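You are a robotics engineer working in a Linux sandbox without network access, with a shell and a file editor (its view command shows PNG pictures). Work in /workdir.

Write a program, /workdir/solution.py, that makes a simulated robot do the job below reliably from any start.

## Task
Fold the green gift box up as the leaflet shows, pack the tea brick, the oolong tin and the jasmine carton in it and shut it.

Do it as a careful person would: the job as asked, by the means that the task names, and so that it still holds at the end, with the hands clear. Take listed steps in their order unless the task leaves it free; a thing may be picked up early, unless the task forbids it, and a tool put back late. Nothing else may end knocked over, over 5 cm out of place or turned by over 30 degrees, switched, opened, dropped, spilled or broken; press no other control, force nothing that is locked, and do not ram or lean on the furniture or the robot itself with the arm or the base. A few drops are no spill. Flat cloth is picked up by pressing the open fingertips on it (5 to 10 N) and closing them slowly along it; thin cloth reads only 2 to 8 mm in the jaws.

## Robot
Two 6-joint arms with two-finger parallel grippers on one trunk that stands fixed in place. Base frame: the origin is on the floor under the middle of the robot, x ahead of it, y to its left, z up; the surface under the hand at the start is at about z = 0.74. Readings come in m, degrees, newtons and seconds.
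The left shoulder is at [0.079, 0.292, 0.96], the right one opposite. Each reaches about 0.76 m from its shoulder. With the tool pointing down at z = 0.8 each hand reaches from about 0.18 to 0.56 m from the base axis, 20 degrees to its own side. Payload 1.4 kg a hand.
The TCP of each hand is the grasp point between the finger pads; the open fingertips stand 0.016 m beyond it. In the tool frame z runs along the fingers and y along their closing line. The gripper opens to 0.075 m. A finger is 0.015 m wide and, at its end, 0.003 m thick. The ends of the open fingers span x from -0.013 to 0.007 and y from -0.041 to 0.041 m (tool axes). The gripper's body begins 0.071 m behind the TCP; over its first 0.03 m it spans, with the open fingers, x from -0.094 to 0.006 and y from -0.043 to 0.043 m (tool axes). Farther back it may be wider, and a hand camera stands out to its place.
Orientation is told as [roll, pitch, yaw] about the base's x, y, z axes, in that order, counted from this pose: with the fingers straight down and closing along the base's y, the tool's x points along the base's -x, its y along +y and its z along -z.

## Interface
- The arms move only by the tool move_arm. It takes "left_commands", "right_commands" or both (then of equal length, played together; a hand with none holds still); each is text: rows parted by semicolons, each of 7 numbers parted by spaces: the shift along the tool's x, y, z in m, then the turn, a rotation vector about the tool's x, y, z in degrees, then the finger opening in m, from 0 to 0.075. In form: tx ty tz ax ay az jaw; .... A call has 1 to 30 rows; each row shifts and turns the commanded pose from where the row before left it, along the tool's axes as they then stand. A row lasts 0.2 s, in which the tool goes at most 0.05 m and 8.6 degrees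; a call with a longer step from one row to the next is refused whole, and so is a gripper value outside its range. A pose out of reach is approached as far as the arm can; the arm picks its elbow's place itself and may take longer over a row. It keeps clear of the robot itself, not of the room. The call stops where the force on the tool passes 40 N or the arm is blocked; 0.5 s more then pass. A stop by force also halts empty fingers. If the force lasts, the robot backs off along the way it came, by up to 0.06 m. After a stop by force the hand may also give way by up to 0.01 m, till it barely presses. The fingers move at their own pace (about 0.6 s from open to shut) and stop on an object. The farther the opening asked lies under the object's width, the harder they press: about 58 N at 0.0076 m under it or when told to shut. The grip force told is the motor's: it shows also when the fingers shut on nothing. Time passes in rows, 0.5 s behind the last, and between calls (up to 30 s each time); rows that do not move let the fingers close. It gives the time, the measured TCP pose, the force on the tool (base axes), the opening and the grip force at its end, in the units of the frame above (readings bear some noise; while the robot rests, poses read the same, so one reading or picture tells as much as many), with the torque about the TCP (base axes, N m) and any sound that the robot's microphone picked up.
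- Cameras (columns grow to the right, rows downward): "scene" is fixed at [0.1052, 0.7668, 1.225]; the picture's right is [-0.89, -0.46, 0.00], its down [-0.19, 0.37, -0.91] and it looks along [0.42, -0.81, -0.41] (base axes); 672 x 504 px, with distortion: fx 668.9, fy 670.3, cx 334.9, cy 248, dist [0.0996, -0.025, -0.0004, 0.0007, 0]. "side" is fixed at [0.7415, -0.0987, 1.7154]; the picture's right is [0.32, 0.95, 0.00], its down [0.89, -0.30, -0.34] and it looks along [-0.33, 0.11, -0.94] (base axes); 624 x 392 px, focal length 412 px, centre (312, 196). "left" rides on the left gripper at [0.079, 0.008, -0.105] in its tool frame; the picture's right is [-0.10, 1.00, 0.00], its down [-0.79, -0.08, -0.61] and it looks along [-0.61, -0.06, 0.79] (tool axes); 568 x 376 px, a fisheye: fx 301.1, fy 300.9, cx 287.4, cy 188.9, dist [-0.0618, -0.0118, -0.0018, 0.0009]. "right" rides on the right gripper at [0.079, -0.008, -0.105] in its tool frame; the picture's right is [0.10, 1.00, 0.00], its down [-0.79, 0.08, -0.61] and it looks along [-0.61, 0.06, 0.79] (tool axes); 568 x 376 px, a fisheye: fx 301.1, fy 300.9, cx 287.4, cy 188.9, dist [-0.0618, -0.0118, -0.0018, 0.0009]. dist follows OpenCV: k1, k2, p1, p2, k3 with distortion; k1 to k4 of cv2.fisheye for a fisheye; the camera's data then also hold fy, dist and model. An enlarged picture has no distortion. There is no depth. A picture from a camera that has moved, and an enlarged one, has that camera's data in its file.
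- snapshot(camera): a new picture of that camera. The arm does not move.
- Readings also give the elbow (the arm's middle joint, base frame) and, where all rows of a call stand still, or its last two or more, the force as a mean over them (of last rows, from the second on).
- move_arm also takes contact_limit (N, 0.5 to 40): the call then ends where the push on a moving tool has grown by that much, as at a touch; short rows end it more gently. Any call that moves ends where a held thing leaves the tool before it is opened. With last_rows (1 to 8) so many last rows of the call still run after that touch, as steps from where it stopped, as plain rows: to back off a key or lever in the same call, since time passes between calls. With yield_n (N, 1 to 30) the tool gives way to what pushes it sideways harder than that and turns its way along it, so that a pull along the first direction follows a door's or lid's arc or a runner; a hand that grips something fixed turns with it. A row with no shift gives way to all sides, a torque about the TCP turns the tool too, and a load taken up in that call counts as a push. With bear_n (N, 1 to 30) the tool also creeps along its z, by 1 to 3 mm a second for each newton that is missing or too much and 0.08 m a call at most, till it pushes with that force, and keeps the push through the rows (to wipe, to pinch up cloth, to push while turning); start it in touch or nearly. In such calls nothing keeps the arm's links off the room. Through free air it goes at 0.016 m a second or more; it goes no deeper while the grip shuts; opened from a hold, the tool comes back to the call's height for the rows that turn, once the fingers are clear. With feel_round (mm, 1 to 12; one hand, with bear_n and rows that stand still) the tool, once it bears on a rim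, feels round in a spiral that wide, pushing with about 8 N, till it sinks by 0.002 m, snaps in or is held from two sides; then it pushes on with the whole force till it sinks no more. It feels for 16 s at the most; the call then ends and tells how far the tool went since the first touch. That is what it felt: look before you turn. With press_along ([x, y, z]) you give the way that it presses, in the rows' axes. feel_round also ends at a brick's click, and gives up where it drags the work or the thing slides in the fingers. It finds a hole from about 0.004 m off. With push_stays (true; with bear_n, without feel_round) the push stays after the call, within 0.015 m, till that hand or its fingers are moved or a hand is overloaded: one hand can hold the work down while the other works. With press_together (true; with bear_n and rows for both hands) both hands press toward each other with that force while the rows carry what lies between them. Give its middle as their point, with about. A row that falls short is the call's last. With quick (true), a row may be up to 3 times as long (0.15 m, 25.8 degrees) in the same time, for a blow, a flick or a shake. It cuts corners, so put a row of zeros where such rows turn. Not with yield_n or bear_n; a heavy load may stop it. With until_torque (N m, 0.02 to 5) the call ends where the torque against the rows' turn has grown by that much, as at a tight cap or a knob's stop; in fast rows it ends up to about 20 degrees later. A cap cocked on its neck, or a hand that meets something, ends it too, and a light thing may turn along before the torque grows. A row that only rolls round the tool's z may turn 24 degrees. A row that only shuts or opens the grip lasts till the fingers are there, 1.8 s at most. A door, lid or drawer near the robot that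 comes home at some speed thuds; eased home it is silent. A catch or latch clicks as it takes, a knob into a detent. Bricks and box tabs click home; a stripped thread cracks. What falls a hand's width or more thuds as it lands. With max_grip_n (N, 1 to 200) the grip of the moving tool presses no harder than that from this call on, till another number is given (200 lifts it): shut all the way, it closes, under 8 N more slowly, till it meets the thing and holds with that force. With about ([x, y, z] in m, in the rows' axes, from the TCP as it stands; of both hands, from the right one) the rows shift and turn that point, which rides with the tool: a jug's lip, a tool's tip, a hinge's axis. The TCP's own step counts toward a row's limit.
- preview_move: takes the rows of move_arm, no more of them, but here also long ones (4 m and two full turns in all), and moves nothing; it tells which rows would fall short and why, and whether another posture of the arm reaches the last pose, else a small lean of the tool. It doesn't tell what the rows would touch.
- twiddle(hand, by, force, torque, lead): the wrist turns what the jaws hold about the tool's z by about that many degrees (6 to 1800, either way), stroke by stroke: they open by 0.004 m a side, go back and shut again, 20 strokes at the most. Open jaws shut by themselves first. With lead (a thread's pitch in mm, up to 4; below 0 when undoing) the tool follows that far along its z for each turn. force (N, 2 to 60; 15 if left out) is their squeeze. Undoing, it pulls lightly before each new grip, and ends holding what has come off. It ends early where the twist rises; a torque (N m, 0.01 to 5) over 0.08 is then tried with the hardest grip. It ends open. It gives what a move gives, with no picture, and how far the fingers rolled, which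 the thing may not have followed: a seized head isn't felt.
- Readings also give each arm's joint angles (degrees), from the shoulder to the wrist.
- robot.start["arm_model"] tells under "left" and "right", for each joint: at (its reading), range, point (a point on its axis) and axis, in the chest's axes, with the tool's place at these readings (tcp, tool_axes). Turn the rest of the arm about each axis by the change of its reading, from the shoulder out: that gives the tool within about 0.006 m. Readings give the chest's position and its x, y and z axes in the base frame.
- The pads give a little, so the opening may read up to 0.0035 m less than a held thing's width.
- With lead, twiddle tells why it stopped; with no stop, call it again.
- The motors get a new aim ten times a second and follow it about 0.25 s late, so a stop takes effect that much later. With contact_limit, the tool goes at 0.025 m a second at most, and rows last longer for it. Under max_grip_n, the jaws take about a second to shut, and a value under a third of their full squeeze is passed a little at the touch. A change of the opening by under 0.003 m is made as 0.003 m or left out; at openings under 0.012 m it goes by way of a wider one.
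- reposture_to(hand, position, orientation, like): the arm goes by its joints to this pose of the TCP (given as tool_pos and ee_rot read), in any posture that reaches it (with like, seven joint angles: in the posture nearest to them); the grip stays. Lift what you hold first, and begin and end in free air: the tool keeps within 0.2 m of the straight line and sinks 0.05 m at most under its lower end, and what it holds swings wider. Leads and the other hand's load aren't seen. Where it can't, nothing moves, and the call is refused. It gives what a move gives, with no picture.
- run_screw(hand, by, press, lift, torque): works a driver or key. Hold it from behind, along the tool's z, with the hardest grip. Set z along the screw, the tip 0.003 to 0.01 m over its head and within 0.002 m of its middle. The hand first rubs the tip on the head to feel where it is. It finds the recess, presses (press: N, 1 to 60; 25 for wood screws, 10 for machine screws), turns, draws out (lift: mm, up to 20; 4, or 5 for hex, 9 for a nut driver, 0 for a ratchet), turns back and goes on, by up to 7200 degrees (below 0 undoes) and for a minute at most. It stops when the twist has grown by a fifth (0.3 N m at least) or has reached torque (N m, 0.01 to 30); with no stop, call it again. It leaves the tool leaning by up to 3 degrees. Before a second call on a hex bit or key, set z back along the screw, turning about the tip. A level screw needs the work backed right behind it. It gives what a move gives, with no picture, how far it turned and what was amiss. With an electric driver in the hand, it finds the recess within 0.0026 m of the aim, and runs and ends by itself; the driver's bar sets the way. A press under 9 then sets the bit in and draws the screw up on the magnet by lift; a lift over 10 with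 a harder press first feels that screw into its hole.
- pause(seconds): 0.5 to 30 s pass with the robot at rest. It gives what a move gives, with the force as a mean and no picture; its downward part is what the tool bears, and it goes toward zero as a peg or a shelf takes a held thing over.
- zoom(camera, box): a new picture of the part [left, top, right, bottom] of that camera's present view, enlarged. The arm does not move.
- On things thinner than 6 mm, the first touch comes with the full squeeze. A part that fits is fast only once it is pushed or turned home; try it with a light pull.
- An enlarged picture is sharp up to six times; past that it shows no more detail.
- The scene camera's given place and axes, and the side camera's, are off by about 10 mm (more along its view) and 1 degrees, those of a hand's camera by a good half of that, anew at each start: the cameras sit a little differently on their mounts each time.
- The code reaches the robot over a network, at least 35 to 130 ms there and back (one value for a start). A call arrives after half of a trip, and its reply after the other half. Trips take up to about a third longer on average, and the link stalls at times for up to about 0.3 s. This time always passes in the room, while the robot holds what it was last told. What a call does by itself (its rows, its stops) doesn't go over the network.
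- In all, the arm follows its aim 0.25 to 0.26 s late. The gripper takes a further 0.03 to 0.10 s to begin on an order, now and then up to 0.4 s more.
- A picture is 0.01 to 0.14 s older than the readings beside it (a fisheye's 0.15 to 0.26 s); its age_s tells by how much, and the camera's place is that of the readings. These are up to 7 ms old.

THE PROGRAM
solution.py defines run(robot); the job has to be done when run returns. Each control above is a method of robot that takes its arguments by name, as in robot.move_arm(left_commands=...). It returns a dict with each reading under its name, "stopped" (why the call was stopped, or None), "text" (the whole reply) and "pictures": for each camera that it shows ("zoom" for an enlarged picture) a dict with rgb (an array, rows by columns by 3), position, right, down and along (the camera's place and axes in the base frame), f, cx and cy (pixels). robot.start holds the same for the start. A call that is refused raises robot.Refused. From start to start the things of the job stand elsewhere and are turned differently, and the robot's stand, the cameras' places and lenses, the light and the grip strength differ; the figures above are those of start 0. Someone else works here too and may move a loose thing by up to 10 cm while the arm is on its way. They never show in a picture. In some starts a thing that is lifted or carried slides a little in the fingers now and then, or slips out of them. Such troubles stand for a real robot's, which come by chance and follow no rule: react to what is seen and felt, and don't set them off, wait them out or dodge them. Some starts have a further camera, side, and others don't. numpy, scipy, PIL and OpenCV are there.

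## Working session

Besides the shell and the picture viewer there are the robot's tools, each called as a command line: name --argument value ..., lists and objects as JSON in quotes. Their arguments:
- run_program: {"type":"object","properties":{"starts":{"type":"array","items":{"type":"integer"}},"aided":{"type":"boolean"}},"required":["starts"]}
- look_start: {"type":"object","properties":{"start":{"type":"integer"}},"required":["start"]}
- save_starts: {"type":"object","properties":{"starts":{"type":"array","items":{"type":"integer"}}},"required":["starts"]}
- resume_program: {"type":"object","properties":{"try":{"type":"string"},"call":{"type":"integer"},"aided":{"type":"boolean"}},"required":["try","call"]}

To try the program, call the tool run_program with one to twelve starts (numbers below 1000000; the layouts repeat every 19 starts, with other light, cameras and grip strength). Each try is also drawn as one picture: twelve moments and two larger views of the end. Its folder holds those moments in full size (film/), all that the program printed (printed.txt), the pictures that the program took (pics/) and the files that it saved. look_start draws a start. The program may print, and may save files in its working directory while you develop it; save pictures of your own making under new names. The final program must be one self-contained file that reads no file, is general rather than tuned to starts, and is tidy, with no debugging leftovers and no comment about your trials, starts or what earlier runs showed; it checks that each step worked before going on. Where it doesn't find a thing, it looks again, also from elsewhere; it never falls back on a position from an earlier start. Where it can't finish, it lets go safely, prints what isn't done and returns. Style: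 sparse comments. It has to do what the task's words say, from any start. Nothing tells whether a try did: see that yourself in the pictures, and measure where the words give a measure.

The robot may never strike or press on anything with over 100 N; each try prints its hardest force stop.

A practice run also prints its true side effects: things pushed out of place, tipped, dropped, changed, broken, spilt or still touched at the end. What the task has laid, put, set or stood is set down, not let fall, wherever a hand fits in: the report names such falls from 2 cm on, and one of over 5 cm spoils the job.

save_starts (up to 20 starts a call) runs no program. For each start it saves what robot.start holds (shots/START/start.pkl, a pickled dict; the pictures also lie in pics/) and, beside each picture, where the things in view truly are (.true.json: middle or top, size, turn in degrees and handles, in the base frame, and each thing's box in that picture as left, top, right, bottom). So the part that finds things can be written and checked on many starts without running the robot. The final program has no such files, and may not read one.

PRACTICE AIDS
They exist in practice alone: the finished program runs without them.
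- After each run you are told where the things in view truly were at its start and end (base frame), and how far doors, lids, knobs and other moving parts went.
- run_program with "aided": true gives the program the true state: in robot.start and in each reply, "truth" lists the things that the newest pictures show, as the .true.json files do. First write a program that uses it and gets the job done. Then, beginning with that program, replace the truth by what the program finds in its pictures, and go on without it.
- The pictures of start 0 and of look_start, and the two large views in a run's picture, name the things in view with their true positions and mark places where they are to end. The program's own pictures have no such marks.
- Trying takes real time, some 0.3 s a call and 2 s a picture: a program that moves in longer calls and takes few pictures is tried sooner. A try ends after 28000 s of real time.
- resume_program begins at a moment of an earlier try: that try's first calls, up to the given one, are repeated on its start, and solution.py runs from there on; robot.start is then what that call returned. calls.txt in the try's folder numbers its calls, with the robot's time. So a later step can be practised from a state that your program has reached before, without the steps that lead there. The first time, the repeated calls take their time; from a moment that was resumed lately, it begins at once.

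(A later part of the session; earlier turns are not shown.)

run_program --starts '[69,70,81,65,62,74,80]' --aided true

```text
start 69: the program ran to its end; ended at 829 s after 495 calls; force stops 0; side effects: none; picture: runs/083_start69/film.png
truly, at the start (base frame, m): green gift box middle [0.44, -0.048, 0.741], turned -104.0 degrees; tea brick middle [0.539, 0.261, 0.75], turned -2.0 degrees; green gift box inside top [0.444, -0.048, 0.743], turned -104.0 degrees; oolong tin middle [0.648, 0.217, 0.751], turned 87.0 degrees; jasmine carton middle [0.554, -0.305, 0.751], turned -167.0 degrees; green gift box right front ear middle [0.334, -0.139, 0.741], turned to -0.0 degrees (shut 90.0, open 0.0); green gift box front wall middle [0.36, -0.028, 0.741], turned to 0.0 degrees (shut 90.0, open 0.0); green gift box right outer wall middle [0.412, -0.167, 0.741], turned to -0.0 degrees (shut 90.0, open 0.0); green gift box right wall top middle [0.404, -0.198, 0.741], turned to 0.0 degrees (shut 90.0, open 0.0); green gift box right inner wall middle [0.397, -0.229, 0.741], turned to 0.0 degrees (shut 90.0, open 0.0); green gift box right back ear middle [0.493, -0.177, 0.741], turned to 0.0 degrees (shut 90.0, open 0.0); green gift box left front ear middle [0.388, 0.082, 0.741], turned to -0.0 degrees (shut 90.0, open 0.0); green gift box back wall middle [0.521, -0.067, 0.741], turned to -0.0 degrees (shut 90.0, open 0.0); green gift box left outer wall middle [0.469, 0.072, 0.741], turned to -0.0 degrees (shut 90.0, open 0.0); green gift box left wall top middle [0.477, 0.103, 0.741], turned to 0.0 degrees (shut 90.0, open 0.0); green gift box left back ear middle [0.547, 0.044, 0.741], turned to 0.0 degrees (shut 90.0, open 0.0)
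truly, at the end (base frame, m): green gift box middle [0.377, -0.004, 0.741], turned -92.0 degrees; tea brick middle [0.513, 0.402, 0.75], turned 91.0 degrees; green gift box inside top [0.381, -0.004, 0.743], turned -92.0 degrees; oolong tin middle [0.396, 0.402, 0.751], turned 89.0 degrees; jasmine carton middle [0.501, -0.455, 0.751], turned -90.0 degrees; green gift box right lid wing middle [0.429, -0.109, 0.853], turned to 1.1 degrees (shut 90.0, open 0.0); green gift box left lid wing middle [0.436, 0.098, 0.853], turned to 0.1 degrees (shut 90.0, open 0.0); green gift box tuck flap middle [0.428, -0.005, 0.929], turned to 15.9 degrees (shut 90.0, open 0.0); green gift box left wall top middle [0.379, 0.086, 0.8], turned to 80.9 degrees (shut 90.0, open 0.0); green gift box right wall top middle [0.374, -0.094, 0.8], turned to 80.9 degrees (shut 90.0, open 0.0); green gift box left front ear middle [0.349, 0.087, 0.769], turned to 89.5 degrees (shut 90.0, open 0.0); green gift box left outer wall middle [0.38, 0.09, 0.771], turned to 89.6 degrees (shut 90.0, open 0.0); green gift box left inner wall middle [0.379, 0.082, 0.772], turned to 98.3 degrees (shut 90.0, open 0.0); green gift box right front ear middle [0.343, -0.093, 0.769], turned to 89.5 degrees (shut 90.0, open 0.0); green gift box right outer wall middle [0.374, -0.097, 0.771], turned to 89.6 degrees (shut 90.0, open 0.0); green gift box right inner wall middle [0.374, -0.09, 0.772], turned to 98.3 degrees (shut 90.0, open 0.0)
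truly, parts that move: green gift box right front ear turns from 90 (shut) to 0 (open) degrees: -0 at the start, -26.3 to 145 on the way, 89.5 at the end; green gift box front wall turns from 90 (shut) to 0 (open) degrees: 0 at the start, 0 to 147.6 on the way, 89.2 at the end; green gift box right outer wall turns from 90 (shut) to 0 (open) degrees: -0 at the start, -0.1 to 90.5 on the way, 89.6 at the end; green gift box right wall top turns from 90 (shut) to 0 (open) degrees: 0 at the start, 0 to 97.6 on the way, 80.9 at the end; green gift box right inner wall turns from 90 (shut) to 0 (open) degrees: 0 at the start, 0 to 105.5 on the way, 98.3 at the end; green gift box right back ear turns from 90 (shut) to 0 (open) degrees: 0 at the start, -30.3 to 155.1 on the way, 89.5 at the end; green gift box left front ear turns from 90 (shut) to 0 (open) degrees: -0 at the start, -26.3 to 147.4 on the way, 89.5 at the end; green gift box back wall turns from 90 (shut) to 0 (open) degrees: -0 at the start, -0 to 147.5 on the way, 89.1 at the end
#34 found(5) tea -5 -1 ool -4 1 jas -1 9; #34 take jas 0/15; #51 take tea 0/15; #64 take tea 180/15; #83 take tea 180/15; #97 take ool 180/15; #196 408 -3 -175 fix -3 3 -0; sights 2/0.2 2/0.2
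#212 tuck=7; #228 tuck=17; #245 back=57; #274 back=87 Lbe=-15 Rbe=-14; #290 front=6; #306 409 -3 -176 front=14 back=76; #322 front=23; #350 front=89 back=72 Lfe=-11 Rfe=-11 Lbe=-10; #363 368 -2 -91; #388 front=79 Rfe=88 Rbe=94; #413 Lfe=89 Lbe=88; #444 click, click; #455 front=89 back=88 Rbe=90 Rout=91 Rtop=84 Rinn=96; #485 click, click; #495 Lout=91 Ltop=84 Linn=96; DONE 495 cpu 91

start 70: the program ran to its end; ended at 829 s after 476 calls; force stops 0; side effects: none; picture: runs/083_start70/film.png
truly, at the start (base frame, m): green gift box middle [0.313, 0.107, 0.741], turned -73.0 degrees; tea brick middle [0.397, 0.357, 0.75], turned 27.0 degrees; green gift box inside top [0.317, 0.108, 0.743], turned -73.0 degrees; oolong tin middle [0.367, 0.449, 0.751], turned 110.0 degrees; jasmine carton middle [0.342, -0.178, 0.751], turned -150.0 degrees; green gift box right front ear middle [0.267, -0.025, 0.741], turned to -0.0 degrees (shut 90.0, open 0.0); green gift box left inner wall middle [0.26, 0.286, 0.741], turned to 0.0 degrees (shut 90.0, open 0.0); green gift box right outer wall middle [0.348, -0.011, 0.741], turned to -0.0 degrees (shut 90.0, open 0.0); green gift box left wall top middle [0.269, 0.255, 0.741], turned to 0.0 degrees (shut 90.0, open 0.0); green gift box front wall middle [0.234, 0.083, 0.741], turned to 0.0 degrees (shut 90.0, open 0.0); green gift box right wall top middle [0.357, -0.042, 0.741], turned to 0.0 degrees (shut 90.0, open 0.0); green gift box left outer wall middle [0.278, 0.224, 0.741], turned to -0.0 degrees (shut 90.0, open 0.0); green gift box left back ear middle [0.359, 0.239, 0.741], turned to 0.0 degrees (shut 90.0, open 0.0); green gift box right inner wall middle [0.366, -0.072, 0.741],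 turned to 0.0 degrees (shut 90.0, open 0.0); green gift box right back ear middle [0.424, 0.021, 0.741], turned to 0.0 degrees (shut 90.0, open 0.0); green gift box left front ear middle [0.203, 0.192, 0.741], turned to -0.0 degrees (shut 90.0, open 0.0)
truly, at the end (base frame, m): green gift box middle [0.362, 0.008, 0.741], turned -89.0 degrees; tea brick middle [0.473, 0.421, 0.75], turned 92.0 degrees; green gift box inside top [0.366, 0.008, 0.743], turned -89.0 degrees; oolong tin middle [0.367, 0.449, 0.751], turned 110.0 degrees; jasmine carton middle [0.399, -0.441, 0.751], turned -88.0 degrees; green gift box right lid wing middle [0.419, -0.095, 0.853], turned to 1.2 degrees (shut 90.0, open 0.0); green gift box left lid wing middle [0.417, 0.112, 0.853], turned to 0.3 degrees (shut 90.0, open 0.0); green gift box tuck flap middle [0.414, 0.008, 0.929], turned to 14.8 degrees (shut 90.0, open 0.0); green gift box right wall top middle [0.363, -0.083, 0.8], turned to 89.2 degrees (shut 90.0, open 0.0); green gift box left wall top middle [0.361, 0.098, 0.8], turned to 82.0 degrees (shut 90.0, open 0.0); green gift box right outer wall middle [0.364, -0.086, 0.771], turned to 89.5 degrees (shut 90.0, open 0.0); green gift box left outer wall middle [0.361, 0.101, 0.771], turned to 89.6 degrees (shut 90.0, open 0.0); green gift box left front ear middle [0.331, 0.097, 0.769], turned to 89.5 degrees (shut 90.0, open 0.0); green gift box right front ear middle [0.333, -0.083, 0.769], turned to 89.5 degrees (shut 90.0, open 0.0); green gift box left inner wall middle [0.361, 0.094, 0.772], turned to 97.2 degrees (shut 90.0, open 0.0); green gift box right inner wall middle [0.363, -0.079, 0.771], turned to 90.1 degrees (shut 90.0, open 0.0)
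truly, parts that move: green gift box right front ear turns from 90 (shut) to 0 (open) degrees: -0 at the start, -27.8 to 144.9 on the way, 89.5 at the end; green gift box left inner wall turns from 90 (shut) to 0 (open) degrees: 0 at the start, 0 to 107.9 on the way, 97.2 at the end; green gift box right outer wall turns from 90 (shut) to 0 (open) degrees: -0 at the start, -0 to 90.5 on the way, 89.5 at the end; green gift box left wall top turns from 90 (shut) to 0 (open) degrees: 0 at the start, -0.1 to 99.5 on the way, 82 at the end; green gift box front wall turns from 90 (shut) to 0 (open) degrees: 0 at the start, 0 to 148.5 on the way, 89.8 at the end; green gift box right wall top turns from 90 (shut) to 0 (open) degrees: 0 at the start, -0.1 to 97.7 on the way, 89.2 at the end; green gift box left outer wall turns from 90 (shut) to 0 (open) degrees: -0 at the start, -0 to 90.4 on the way, 89.6 at the end; green gift box left back ear turns from 90 (shut) to 0 (open) degrees: 0 at the start, -32.9 to 146.9 on the way, 89.5 at the end
#34 found(5) tea 9 -14 ool 14 -19 jas -1 -9; #34 take tea 180/15; #48 take jas 180/15; #153 358 -3 -177 fix 3 -9 -0; sights 1/0.3 1/0.1
#169 tuck=5; #185 tuck=10; #201 tuck=16; #218 back=57; #245 back=87 Lbe=-16 Rbe=-16; #261 front=7; #277 front=12 back=75; #293 front=20; #318 358 -3 -179 front=89 back=71 Lfe=-11 Rfe=-12 Lbe=-12 Rbe=-12; #331 366 -0 -90; #356 front=78 Rfe=88 Rbe=92; #381 Lfe=91 Lbe=88; #429 front=89 back=86 Rbe=90 Rout=91 Rtop=84 Rinn=96; #433 click, click; #440; #466 click, click; #476 back=90 Lout=91 Ltop=84 Linn=96; DONE 476 cpu 95

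start 81: the program ran to its end; ended at 853 s after 483 calls; force stops 0; side effects: none; picture: runs/083_start81/film.png
truly, at the start (base frame, m): green gift box middle [0.446, 0.052, 0.741], turned -73.0 degrees; tea brick middle [0.381, 0.357, 0.75], turned 10.0 degrees; green gift box inside top [0.45, 0.053, 0.743], turned -73.0 degrees; oolong tin middle [0.604, 0.382, 0.751], turned 175.0 degrees; jasmine carton middle [0.427, -0.235, 0.751], turned 30.0 degrees; green gift box left inner wall middle [0.392, 0.231, 0.741], turned to 0.0 degrees (shut 90.0, open 0.0); green gift box left wall top middle [0.401, 0.2, 0.741], turned to 0.0 degrees (shut 90.0, open 0.0); green gift box left front ear middle [0.335, 0.137, 0.741], turned to -0.0 degrees (shut 90.0, open 0.0); green gift box left outer wall middle [0.41, 0.169, 0.741], turned to -0.0 degrees (shut 90.0, open 0.0); green gift box left back ear middle [0.491, 0.185, 0.741], turned to 0.0 degrees (shut 90.0, open 0.0); green gift box front wall middle [0.367, 0.028, 0.741], turned to 0.0 degrees (shut 90.0, open 0.0); green gift box left lid wing middle [0.574, 0.199, 0.741], turned to 0.0 degrees (shut 90.0, open 0.0); green gift box back wall middle [0.526, 0.076, 0.741], turned to -0.0 degrees (shut 90.0, open 0.0); green gift box right inner wall middle [0.501, -0.126, 0.741], turned to 0.0 degrees (shut 90.0, open 0.0); green gift box lid middle [0.604, 0.1, 0.741], turned to -0.0 degrees (shut 90.0, open 0.0); green gift box right front ear middle [0.401, -0.08, 0.741], turned to -0.0 degrees (shut 90.0, open 0.0)
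truly, at the end (base frame, m): green gift box middle [0.357, -0.01, 0.741], turned -92.0 degrees; tea brick middle [0.392, 0.392, 0.75], turned 88.0 degrees; green gift box inside top [0.361, -0.011, 0.743], turned -92.0 degrees; oolong tin middle [0.498, 0.387, 0.751], turned 87.0 degrees; jasmine carton middle [0.415, -0.461, 0.751], turned 87.0 degrees; green gift box right lid wing middle [0.41, -0.115, 0.853], turned to 1.2 degrees (shut 90.0, open 0.0); green gift box left lid wing middle [0.416, 0.091, 0.853], turned to 0.1 degrees (shut 90.0, open 0.0); green gift box tuck flap middle [0.409, -0.012, 0.929], turned to 14.1 degrees (shut 90.0, open 0.0); green gift box right wall top middle [0.355, -0.101, 0.8], turned to 82.1 degrees (shut 90.0, open 0.0); green gift box left wall top middle [0.36, 0.08, 0.8], turned to 88.9 degrees (shut 90.0, open 0.0); green gift box right front ear middle [0.324, -0.1, 0.769], turned to 89.5 degrees (shut 90.0, open 0.0); green gift box right outer wall middle [0.355, -0.104, 0.771], turned to 89.6 degrees (shut 90.0, open 0.0); green gift box right inner wall middle [0.355, -0.097, 0.772], turned to 97.1 degrees (shut 90.0, open 0.0); green gift box left front ear middle [0.329, 0.081, 0.769], turned to 89.5 degrees (shut 90.0, open 0.0); green gift box left outer wall middle [0.36, 0.083, 0.771], turned to 89.5 degrees (shut 90.0, open 0.0); green gift box left inner wall middle [0.36, 0.076, 0.771], turned to 90.7 degrees (shut 90.0, open 0.0)
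truly, parts that move: green gift box left inner wall turns from 90 (shut) to 0 (open) degrees: 0 at the start, -0.7 to 111 on the way, 90.7 at the end; green gift box left wall top turns from 90 (shut) to 0 (open) degrees: 0 at the start, -0.8 to 99.6 on the way, 88.9 at the end; green gift box left front ear turns from 90 (shut) to 0 (open) degrees: -0 at the start, -27.8 to 151.6 on the way, 89.5 at the end; green gift box left outer wall turns from 90 (shut) to 0 (open) degrees: -0 at the start, -0 to 90.4 on the way, 89.5 at the end; green gift box left back ear turns from 90 (shut) to 0 (open) degrees: 0 at the start, -59.1 to 147.8 on the way, 89.5 at the end; green gift box front wall turns from 90 (shut) to 0 (open) degrees: 0 at the start, 0 to 148.5 on the way, 89.4 at the end; green gift box left lid wing turns from 90 (shut) to 0 (open) degrees: 0 at the start, 0 to 0.1 on the way, 0.1 at the end; green gift box back wall turns from 90 (shut) to 0 (open) degrees: -0 at the start, -0 to 155.1 on the way, 89.3 at the end
#34 found(5) tea -1 3 ool -2 24 jas 24 13; #34 take ool 165/30; #48 take tea 180/15; #65 take jas 180/15; #170 410 -5 -177 fix 14 11 -0; sights 1/0.3 1/0.2
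#186 tuck=6; #202 tuck=16; #219 back=54 lid=5 Rbe=3; #248 back=93 lid=-2 Lbe=-32 Rbe=-32; #264 front=6; #280 411 -11 -178 front=13 back=78 Lbe=-29; #296 front=22 tuck=13; #323 410 -15 -179 front=88 Lfe=-12 Rfe=-12 Lbe=-25; #336 366 -5 -90; #361 front=76 tuck=16 Rfe=88 Lbe=-27 Rbe=86; #386 Lfe=91 Lbe=89; #417 click, click; #428 front=90 back=88 Rbe=90 Rout=90 Rtop=84 Rinn=96; #472 Lout=92 Ltop=84 Linn=96; #476 click, click; #483; DONE 483 cpu 100

start 65: the program ran to its end; ended at 298 s after 235 calls; force stops 0; side effects: none; picture: runs/083_start65/film.png
truly, at the start (base frame, m): green gift box middle [0.427, 0.009, 0.741], turned -89.0 degrees; tea brick middle [0.618, 0.309, 0.75], turned -127.0 degrees; green gift box inside top [0.431, 0.009, 0.743], turned -89.0 degrees; oolong tin middle [0.34, 0.336, 0.751], turned 2.0 degrees; jasmine carton middle [0.609, -0.303, 0.751], turned -91.0 degrees; green gift box left inner wall middle [0.424, 0.196, 0.741], turned to 0.0 degrees (shut 90.0, open 0.0); green gift box left wall top middle [0.424, 0.164, 0.741], turned to 0.0 degrees (shut 90.0, open 0.0); green gift box left front ear middle [0.343, 0.121, 0.741], turned to -0.0 degrees (shut 90.0, open 0.0); green gift box left outer wall middle [0.425, 0.132, 0.741], turned to -0.0 degrees (shut 90.0, open 0.0); green gift box left back ear middle [0.507, 0.124, 0.741], turned to 0.0 degrees (shut 90.0, open 0.0); green gift box front wall middle [0.344, 0.008, 0.741], turned to 0.0 degrees (shut 90.0, open 0.0); green gift box left lid wing middle [0.59, 0.115, 0.741], turned to 0.0 degrees (shut 90.0, open 0.0); green gift box back wall middle [0.51, 0.011, 0.741], turned to -0.0 degrees (shut 90.0, open 0.0); green gift box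 lid middle [0.591, 0.012, 0.741], turned to -0.0 degrees (shut 90.0, open 0.0); green gift box right front ear middle [0.347, -0.106, 0.741], turned to -0.0 degrees (shut 90.0, open 0.0); green gift box right inner wall middle [0.43, -0.177, 0.741], turned to 0.0 degrees (shut 90.0, open 0.0)
truly, at the end (base frame, m): green gift box middle [0.427, 0.009, 0.741], turned -89.0 degrees; tea brick middle [0.618, 0.309, 0.75], turned -127.0 degrees; green gift box inside top [0.431, 0.009, 0.743], turned -89.0 degrees; oolong tin middle [0.372, 0.402, 0.751], turned 90.0 degrees; jasmine carton middle [0.609, -0.303, 0.751], turned -91.0 degrees; green gift box left front ear middle [0.343, 0.121, 0.741], turned to -0.0 degrees (shut 90.0, open 0.0); green gift box right front ear middle [0.347, -0.106, 0.741], turned to -0.0 degrees (shut 90.0, open 0.0); green gift box left inner wall middle [0.424, 0.196, 0.741], turned to 0.0 degrees (shut 90.0, open 0.0); green gift box left wall top middle [0.424, 0.164, 0.741], turned to 0.0 degrees (shut 90.0, open 0.0); green gift box right inner wall middle [0.43, -0.177, 0.741], turned to 0.0 degrees (shut 90.0, open 0.0); green gift box left outer wall middle [0.425, 0.132, 0.741], turned to -0.0 degrees (shut 90.0, open 0.0); green gift box right wall top middle [0.43, -0.146, 0.741], turned to 0.0 degrees (shut 90.0, open 0.0); green gift box right outer wall middle [0.429, -0.113, 0.741], turned to -0.0 degrees (shut 90.0, open 0.0); green gift box front wall middle [0.344, 0.008, 0.741], turned to 0.0 degrees (shut 90.0, open 0.0); green gift box left back ear middle [0.507, 0.124, 0.741], turned to 0.0 degrees (shut 90.0, open 0.0); green gift box right back ear middle [0.511, -0.103, 0.741], turned to 0.0 degrees (shut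 90.0, open 0.0)
truly, parts that move: green gift box left inner wall turns from 90 (shut) to 0 (open) degrees: 0 at the start, 0 to 0 on the way, 0 at the end; green gift box left wall top turns from 90 (shut) to 0 (open) degrees: 0 at the start, 0 to 0 on the way, 0 at the end; green gift box left front ear turns from 90 (shut) to 0 (open) degrees: -0 at the start, -0 to -0 on the way, -0 at the end; green gift box left outer wall turns from 90 (shut) to 0 (open) degrees: -0 at the start, -0 to -0 on the way, -0 at the end; green gift box left back ear turns from 90 (shut) to 0 (open) degrees: 0 at the start, 0 to 0 on the way, 0 at the end; green gift box front wall turns from 90 (shut) to 0 (open) degrees: 0 at the start, 0 to 0 on the way, 0 at the end; green gift box left lid wing turns from 90 (shut) to 0 (open) degrees: 0 at the start, 0 to 0 on the way, 0 at the end; green gift box back wall turns from 90 (shut) to 0 (open) degrees: -0 at the start, -0 to -0 on the way, -0 at the end
#34 found(5) tea -325 -615 ool 13 3 jas 11 8; #34 take ool 180/15; #46 take ool 180/15; #60 take tea 0/0; #63 UNSEEN tea 0.64; #69 UNSEEN tea 0.59; #72 UNSEEN tea 0.58; #75 UNSEEN tea 0.61; #81 found(6) tea -325 -615; #81 take tea 180/0; #84 UNSEEN tea 0.66; #90 UNSEEN tea 0.59; #93 UNSEEN tea 0.59; #96 UNSEEN tea 0.60; #101 found(5) tea -325 -615; #101 take tea 180/0; #104 UNSEEN tea 0.65; #110 UNSEEN tea 0.60; #113 UNSEEN tea 0.58; #116 UNSEEN tea 0.60; #121 found(5) tea -325 -614; #121 take tea 180/0; #124 UNSEEN tea 0.65; #127 UNSEEN tea 0.72; #130 UNSEEN tea 0.68; #133 UNSEEN tea 0.64; #136 take tea 180/15; #139 UNSEEN tea 0.60; #142 UNSEEN tea 0.59; #145 UNSEEN tea 0.59; #148 UNSEEN tea 0.59; #151 UNSEEN tea 0.60; #154 UNSEEN tea 0.60; #159 found(5) tea -325 -615; #159 take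 tea 180/0; #162 UNSEEN tea 0.66; #165 UNSEEN tea 0.72; #168 UNSEEN tea 0.68; #171 UNSEEN tea 0.64; #174 take tea 180/15; #177 UNSEEN tea 0.60; #180 UNSEEN tea 0.60; #183 UNSEEN tea 0.61; #186 UNSEEN tea 0.58; #189 UNSEEN tea 0.60; #192 UNSEEN tea 0.61; #197 found(5) tea -326 -615; #197 take tea 180/0; #200 UNSEEN tea 0.67; #203 UNSEEN tea 0.72; #206 UNSEEN tea 0.68; #209 UNSEEN tea 0.65; #212 take tea 0/15; #215 UNSEEN tea 0.60; #218 UNSEEN tea 0.58; #221 UNSEEN tea 0.63; #224 UNSEEN tea 0.60; #227 UNSEEN tea 0.56; #230 UNSEEN tea 0.60; #235 found(5) tea -326 -614; GIVEUP the tea brick could not be set aside [('main', 2026), ('perform', 1894), ('clear_table', 1771), ('repeat', 1744)]

start 62: the program ran to its end; ended at 798 s after 464 calls; force stops 0; side effects: none; picture: runs/083_start62/film.png
truly, at the start (base frame, m): green gift box middle [0.446, 0.052, 0.741], turned -73.0 degrees; tea brick middle [0.381, 0.357, 0.75], turned 10.0 degrees; green gift box inside top [0.45, 0.053, 0.743], turned -73.0 degrees; oolong tin middle [0.604, 0.383, 0.751], turned 175.0 degrees; jasmine carton middle [0.427, -0.234, 0.751], turned 30.0 degrees; green gift box left inner wall middle [0.392, 0.231, 0.741], turned to 0.0 degrees (shut 90.0, open 0.0); green gift box left wall top middle [0.401, 0.2, 0.741], turned to 0.0 degrees (shut 90.0, open 0.0); green gift box left front ear middle [0.335, 0.137, 0.741], turned to -0.0 degrees (shut 90.0, open 0.0); green gift box left outer wall middle [0.41, 0.169, 0.741], turned to -0.0 degrees (shut 90.0, open 0.0); green gift box left back ear middle [0.491, 0.185, 0.741], turned to 0.0 degrees (shut 90.0, open 0.0); green gift box front wall middle [0.367, 0.028, 0.741], turned to 0.0 degrees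 (shut 90.0, open 0.0); green gift box back wall middle [0.526, 0.077, 0.741], turned to -0.0 degrees (shut 90.0, open 0.0); green gift box left lid wing middle [0.574, 0.199, 0.741], turned to 0.0 degrees (shut 90.0, open 0.0); green gift box lid middle [0.603, 0.1, 0.741], turned to -0.0 degrees (shut 90.0, open 0.0); green gift box right front ear middle [0.401, -0.08, 0.741], turned to -0.0 degrees (shut 90.0, open 0.0); green gift box right outer wall middle [0.482, -0.065, 0.741], turned to -0.0 degrees (shut 90.0, open 0.0)
truly, at the end (base frame, m): green gift box middle [0.35, -0.01, 0.741], turned -92.0 degrees; tea brick middle [0.39, 0.393, 0.75], turned 87.0 degrees; green gift box inside top [0.354, -0.01, 0.743], turned -92.0 degrees; oolong tin middle [0.506, 0.388, 0.751], turned 88.0 degrees; jasmine carton middle [0.415, -0.458, 0.751], turned 88.0 degrees; green gift box left lid wing middle [0.412, 0.091, 0.852], turned to 0.1 degrees (shut 90.0, open 0.0); green gift box right lid wing middle [0.405, -0.115, 0.852], turned to 1.3 degrees (shut 90.0, open 0.0); green gift box tuck flap middle [0.409, -0.012, 0.929], turned to 14.5 degrees (shut 90.0, open 0.0); green gift box left wall top middle [0.353, 0.08, 0.8], turned to 80.8 degrees (shut 90.0, open 0.0); green gift box right wall top middle [0.347, -0.1, 0.8], turned to 81.9 degrees (shut 90.0, open 0.0); green gift box left outer wall middle [0.353, 0.083, 0.771], turned to 89.6 degrees (shut 90.0, open 0.0); green gift box left front ear middle [0.322, 0.081, 0.769], turned to 89.5 degrees (shut 90.0, open 0.0); green gift box left inner wall middle [0.352, 0.076, 0.772], turned to 98.4 degrees (shut 90.0, open 0.0); green gift box right outer wall middle [0.346, -0.103, 0.771], turned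 to 89.6 degrees (shut 90.0, open 0.0); green gift box right front ear middle [0.316, -0.099, 0.769], turned to 89.5 degrees (shut 90.0, open 0.0); green gift box right inner wall middle [0.347, -0.096, 0.772], turned to 97.3 degrees (shut 90.0, open 0.0)
truly, parts that move: green gift box left inner wall turns from 90 (shut) to 0 (open) degrees: 0 at the start, -0.6 to 107.4 on the way, 98.4 at the end; green gift box left wall top turns from 90 (shut) to 0 (open) degrees: 0 at the start, -0.8 to 99.5 on the way, 80.8 at the end; green gift box left front ear turns from 90 (shut) to 0 (open) degrees: -0 at the start, -37.2 to 152.3 on the way, 89.5 at the end; green gift box left outer wall turns from 90 (shut) to 0 (open) degrees: -0 at the start, -0 to 90.4 on the way, 89.6 at the end; green gift box left back ear turns from 90 (shut) to 0 (open) degrees: 0 at the start, -65.8 to 148.6 on the way, 89.5 at the end; green gift box front wall turns from 90 (shut) to 0 (open) degrees: 0 at the start, 0 to 149.2 on the way, 90.2 at the end; green gift box back wall turns from 90 (shut) to 0 (open) degrees: -0 at the start, -0 to 157.2 on the way, 89.3 at the end; green gift box left lid wing turns from 90 (shut) to 0 (open) degrees: 0 at the start, 0 to 0.1 on the way, 0.1 at the end
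#34 found(5) tea -1 4 ool -1 23 jas 25 12; #34 take ool 165/30; #48 take tea 180/15; #65 take jas 180/15; #171 407 -5 -180 fix 14 11 -0; sights 1/0.3 1/0.2
#187 tuck=6; #203 tuck=17; #220 back=57; #249 back=94 lid=-4 Lbe=-37 Rbe=-36; #265 front=5; #281 front=18 back=81; #297 406 -13 179 front=25 tuck=14 Lbe=-33; #323 403 -14 -179 front=89 Lfe=-17 Rfe=-18 Lbe=-28; #336 367 -2 -90 Rbe=-30; #361 front=76 Rfe=87 Rbe=87; #386 tuck=17 Lfe=92 Lbe=89; #417 click, click; #428 front=90 back=89 Rfe=90 Rbe=90 Rout=91 Rtop=84 Rinn=96; #454 click, click; #464 Lout=91 Ltop=84 Linn=96; DONE 464 cpu 93

start 74: the program ran to its end; ended at 867 s after 489 calls; force stops 0; side effects: none; picture: runs/083_start74/film.png
truly, at the start (base frame, m): green gift box middle [0.358, 0.034, 0.741], turned -125.0 degrees; tea brick middle [0.282, 0.348, 0.75], turned -100.0 degrees; green gift box inside top [0.362, 0.031, 0.743], turned -125.0 degrees; oolong tin middle [0.38, 0.381, 0.751], turned 112.0 degrees; jasmine carton middle [0.331, -0.223, 0.751], turned -103.0 degrees; green gift box right outer wall middle [0.287, -0.066, 0.741], turned to -0.0 degrees (shut 90.0, open 0.0); green gift box right front ear middle [0.226, -0.012, 0.741], turned to -0.0 degrees (shut 90.0, open 0.0); green gift box right wall top middle [0.269, -0.093, 0.741], turned to 0.0 degrees (shut 90.0, open 0.0); green gift box right inner wall middle [0.25, -0.118, 0.741], turned to 0.0 degrees (shut 90.0, open 0.0); green gift box front wall middle [0.291, 0.082, 0.741], turned to 0.0 degrees (shut 90.0, open 0.0); green gift box right back ear middle [0.359, -0.106, 0.741], turned to 0.0 degrees (shut 90.0, open 0.0); green gift box back wall middle [0.426, -0.015, 0.741], turned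 to -0.0 degrees (shut 90.0, open 0.0); green gift box left front ear middle [0.358, 0.174, 0.741], turned to -0.0 degrees (shut 90.0, open 0.0); green gift box right lid wing middle [0.433, -0.146, 0.741], turned to 0.0 degrees (shut 90.0, open 0.0); green gift box left outer wall middle [0.429, 0.133, 0.741], turned to -0.0 degrees (shut 90.0, open 0.0); green gift box left wall top middle [0.448, 0.16, 0.741], turned to 0.0 degrees (shut 90.0, open 0.0)
truly, at the end (base frame, m): green gift box middle [0.368, -0.002, 0.741], turned -90.0 degrees; tea brick middle [0.5, 0.4, 0.75], turned -92.0 degrees; green gift box inside top [0.372, -0.002, 0.743], turned -90.0 degrees; oolong tin middle [0.399, 0.402, 0.751], turned 89.0 degrees; jasmine carton middle [0.384, -0.456, 0.751], turned -91.0 degrees; green gift box left lid wing middle [0.429, 0.102, 0.852], turned to 0.2 degrees (shut 90.0, open 0.0); green gift box right lid wing middle [0.429, -0.105, 0.852], turned to 1.1 degrees (shut 90.0, open 0.0); green gift box tuck flap middle [0.429, -0.002, 0.929], turned to 10.4 degrees (shut 90.0, open 0.0); green gift box right wall top middle [0.368, -0.092, 0.801], turned to 69.9 degrees (shut 90.0, open 0.0); green gift box right outer wall middle [0.368, -0.095, 0.771], turned to 89.8 degrees (shut 90.0, open 0.0); green gift box left front ear middle [0.337, 0.088, 0.769], turned to 89.7 degrees (shut 90.0, open 0.0); green gift box right front ear middle [0.338, -0.092, 0.769], turned to 89.5 degrees (shut 90.0, open 0.0); green gift box right inner wall middle [0.368, -0.088, 0.773], turned to 107.9 degrees (shut 90.0, open 0.0); green gift box left back ear middle [0.4, 0.089, 0.771], turned to 87.6 degrees (shut 90.0, open 0.0); green gift box left inner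 wall middle [0.368, 0.185, 0.742], turned to -0.0 degrees (shut 90.0, open 0.0); green gift box lid middle [0.429, -0.002, 0.852], turned to 0.3 degrees (shut 90.0, open 0.0)
truly, parts that move: green gift box right outer wall turns from 90 (shut) to 0 (open) degrees: -0 at the start, -0 to 90.5 on the way, 89.8 at the end; green gift box right front ear turns from 90 (shut) to 0 (open) degrees: -0 at the start, -31.5 to 146.7 on the way, 89.5 at the end; green gift box right wall top turns from 90 (shut) to 0 (open) degrees: 0 at the start, 0 to 99.1 on the way, 69.9 at the end; green gift box right inner wall turns from 90 (shut) to 0 (open) degrees: 0 at the start, 0 to 110.9 on the way, 107.9 at the end; green gift box front wall turns from 90 (shut) to 0 (open) degrees: 0 at the start, 0 to 147.8 on the way, 90.2 at the end; green gift box right back ear turns from 90 (shut) to 0 (open) degrees: 0 at the start, -51.2 to 148.2 on the way, 89.5 at the end; green gift box back wall turns from 90 (shut) to 0 (open) degrees: -0 at the start, -0 to 152.8 on the way, 86.1 at the end; green gift box left front ear turns from 90 (shut) to 0 (open) degrees: -0 at the start, -31.5 to 151.5 on the way, 89.7 at the end
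#34 found(5) tea -12 -8 ool -11 -3 jas 1 6; #34 take ool 180/15; #51 take tea 0/-20; #68 take tea 0/15; #82 take jas 0/15; #171 375 -3 -176 fix -3 6 -0; sights 1/0.3 1/0.2
#187 tuck=7; #203 tuck=13; #220 back=57; #249 back=91 Lbe=-26 Rbe=-26; #265 front=7; #281 front=14 back=77; #297 front=22 Lbe=-24; #323 372 2 -174 front=89 Lfe=-15 Rfe=-15 Rbe=-22; #336 364 2 -90; #361 front=78 Rfe=89 Rbe=89; #386 Lfe=91 Lbe=89; #434 front=90 back=87 Rout=92 Rtop=84 Rinn=96 Rtop!84/69 Rinn!96/109; #445 Rtop=88 Rtop!88/70 Rinn!96/109; #456 Rtop=84 Rtop!84/70 Rinn!96/109; #467 Rtop!84/70 Rinn!96/108; #478 Rtop!84/70 Rinn!96/108; #489 Rtop!84/70 Rinn!96/108; GIVEUP a side wall is not locked [('main', 2026), ('perform', 1894), ('roll_wall', 1838), ('repeat', 1744)]

start 80: the program ran to its end; ended at 768 s after 456 calls; force stops 0; side effects: none; picture: runs/083_start80/film.png
truly, at the start (base frame, m): green gift box middle [0.373, 0.059, 0.741], turned -157.0 degrees; tea brick middle [0.244, 0.307, 0.75], turned 79.0 degrees; green gift box inside top [0.374, 0.055, 0.743], turned -157.0 degrees; oolong tin middle [0.358, 0.473, 0.751], turned 177.0 degrees; jasmine carton middle [0.255, -0.301, 0.751], turned 59.0 degrees; green gift box left front ear middle [0.445, 0.179, 0.741], turned to -0.0 degrees (shut 90.0, open 0.0); green gift box front wall middle [0.34, 0.135, 0.741], turned to 0.0 degrees (shut 90.0, open 0.0); green gift box right lid wing middle [0.344, -0.134, 0.741], turned to 0.0 degrees (shut 90.0, open 0.0); green gift box left outer wall middle [0.485, 0.107, 0.741], turned to -0.0 degrees (shut 90.0, open 0.0); green gift box left wall top middle [0.515, 0.12, 0.741], turned to 0.0 degrees (shut 90.0, open 0.0); green gift box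 left inner wall middle [0.544, 0.133, 0.741], turned to 0.0 degrees (shut 90.0, open 0.0); green gift box tuck flap middle [0.469, -0.163, 0.741], turned to -0.0 degrees (shut 90.0, open 0.0); green gift box right front ear middle [0.236, 0.088, 0.741], turned to -0.0 degrees (shut 90.0, open 0.0); green gift box right back ear middle [0.301, -0.062, 0.741], turned to 0.0 degrees (shut 90.0, open 0.0); green gift box lid middle [0.438, -0.092, 0.741], turned to -0.0 degrees (shut 90.0, open 0.0); green gift box left back ear middle [0.51, 0.029, 0.741], turned to 0.0 degrees (shut 90.0, open 0.0)
truly, at the end (base frame, m): green gift box middle [0.377, -0.005, 0.741], turned -92.0 degrees; tea brick middle [0.448, 0.4, 0.75], turned 89.0 degrees; green gift box inside top [0.381, -0.005, 0.743], turned -92.0 degrees; oolong tin middle [0.358, 0.473, 0.751], turned 177.0 degrees; jasmine carton middle [0.396, -0.461, 0.751], turned 89.0 degrees; green gift box left lid wing middle [0.435, 0.097, 0.853], turned to 0.2 degrees (shut 90.0, open 0.0); green gift box right lid wing middle [0.429, -0.109, 0.853], turned to 1.2 degrees (shut 90.0, open 0.0); green gift box tuck flap middle [0.43, -0.006, 0.929], turned to 10.8 degrees (shut 90.0, open 0.0); green gift box left wall top middle [0.379, 0.085, 0.8], turned to 80.6 degrees (shut 90.0, open 0.0); green gift box right wall top middle [0.374, -0.095, 0.8], turned to 81.2 degrees (shut 90.0, open 0.0); green gift box left front ear middle [0.349, 0.086, 0.769], turned to 89.5 degrees (shut 90.0, open 0.0); green gift box left outer wall middle [0.379, 0.089, 0.771], turned to 89.6 degrees (shut 90.0, open 0.0); green gift box left inner wall middle [0.379, 0.082, 0.772], turned to 98.6 degrees (shut 90.0, open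 0.0); green gift box right outer wall middle [0.374, -0.098, 0.771], turned to 89.6 degrees (shut 90.0, open 0.0); green gift box right front ear middle [0.344, -0.094, 0.769], turned to 89.5 degrees (shut 90.0, open 0.0); green gift box right inner wall middle [0.374, -0.091, 0.772], turned to 98.0 degrees (shut 90.0, open 0.0)
truly, parts that move: green gift box left front ear turns from 90 (shut) to 0 (open) degrees: -0 at the start, -26 to 149.9 on the way, 89.5 at the end; green gift box front wall turns from 90 (shut) to 0 (open) degrees: 0 at the start, 0 to 147.5 on the way, 90.1 at the end; green gift box right lid wing turns from 90 (shut) to 0 (open) degrees: 0 at the start, 0 to 5.9 on the way, 1.2 at the end; green gift box left outer wall turns from 90 (shut) to 0 (open) degrees: -0 at the start, -0 to 90.4 on the way, 89.6 at the end; green gift box left wall top turns from 90 (shut) to 0 (open) degrees: 0 at the start, 0 to 98.7 on the way, 80.6 at the end; green gift box left inner wall turns from 90 (shut) to 0 (open) degrees: 0 at the start, 0 to 109.6 on the way, 98.6 at the end; green gift box tuck flap turns from 90 (shut) to 0 (open) degrees: -0 at the start, -0 to 36.6 on the way, 10.8 at the end; green gift box right front ear turns from 90 (shut) to 0 (open) degrees: -0 at the start, -26 to 146.2 on the way, 89.5 at the end
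#75 found(46) tea -14 -4 ool -18 2 jas -1 4; #75 take tea 150/-20; #89 take jas 180/-20; #166 354 6 -178 fix -7 6 -0; sights 2/0.5 3/0.2
#182 tuck=6; #198 tuck=14; #215 back=57 Rbe=-4; #243 back=89 tuck=11 Lbe=-23 Rbe=-23; #259 front=6; #275 front=13 back=75; #291 front=22; #316 352 14 179 front=88 Lfe=-10 Rfe=-12 Lbe=-20; #329 367 2 -90; #354 front=78 Rfe=89 Rbe=91; #379 Lfe=90 Lbe=90; #406 click, click; #418 front=89 back=88 Rout=91 Rtop=84 Rinn=96; #446 click, click; #456 Lout=90 Ltop=84 Linn=96; DONE 456 cpu 84
```

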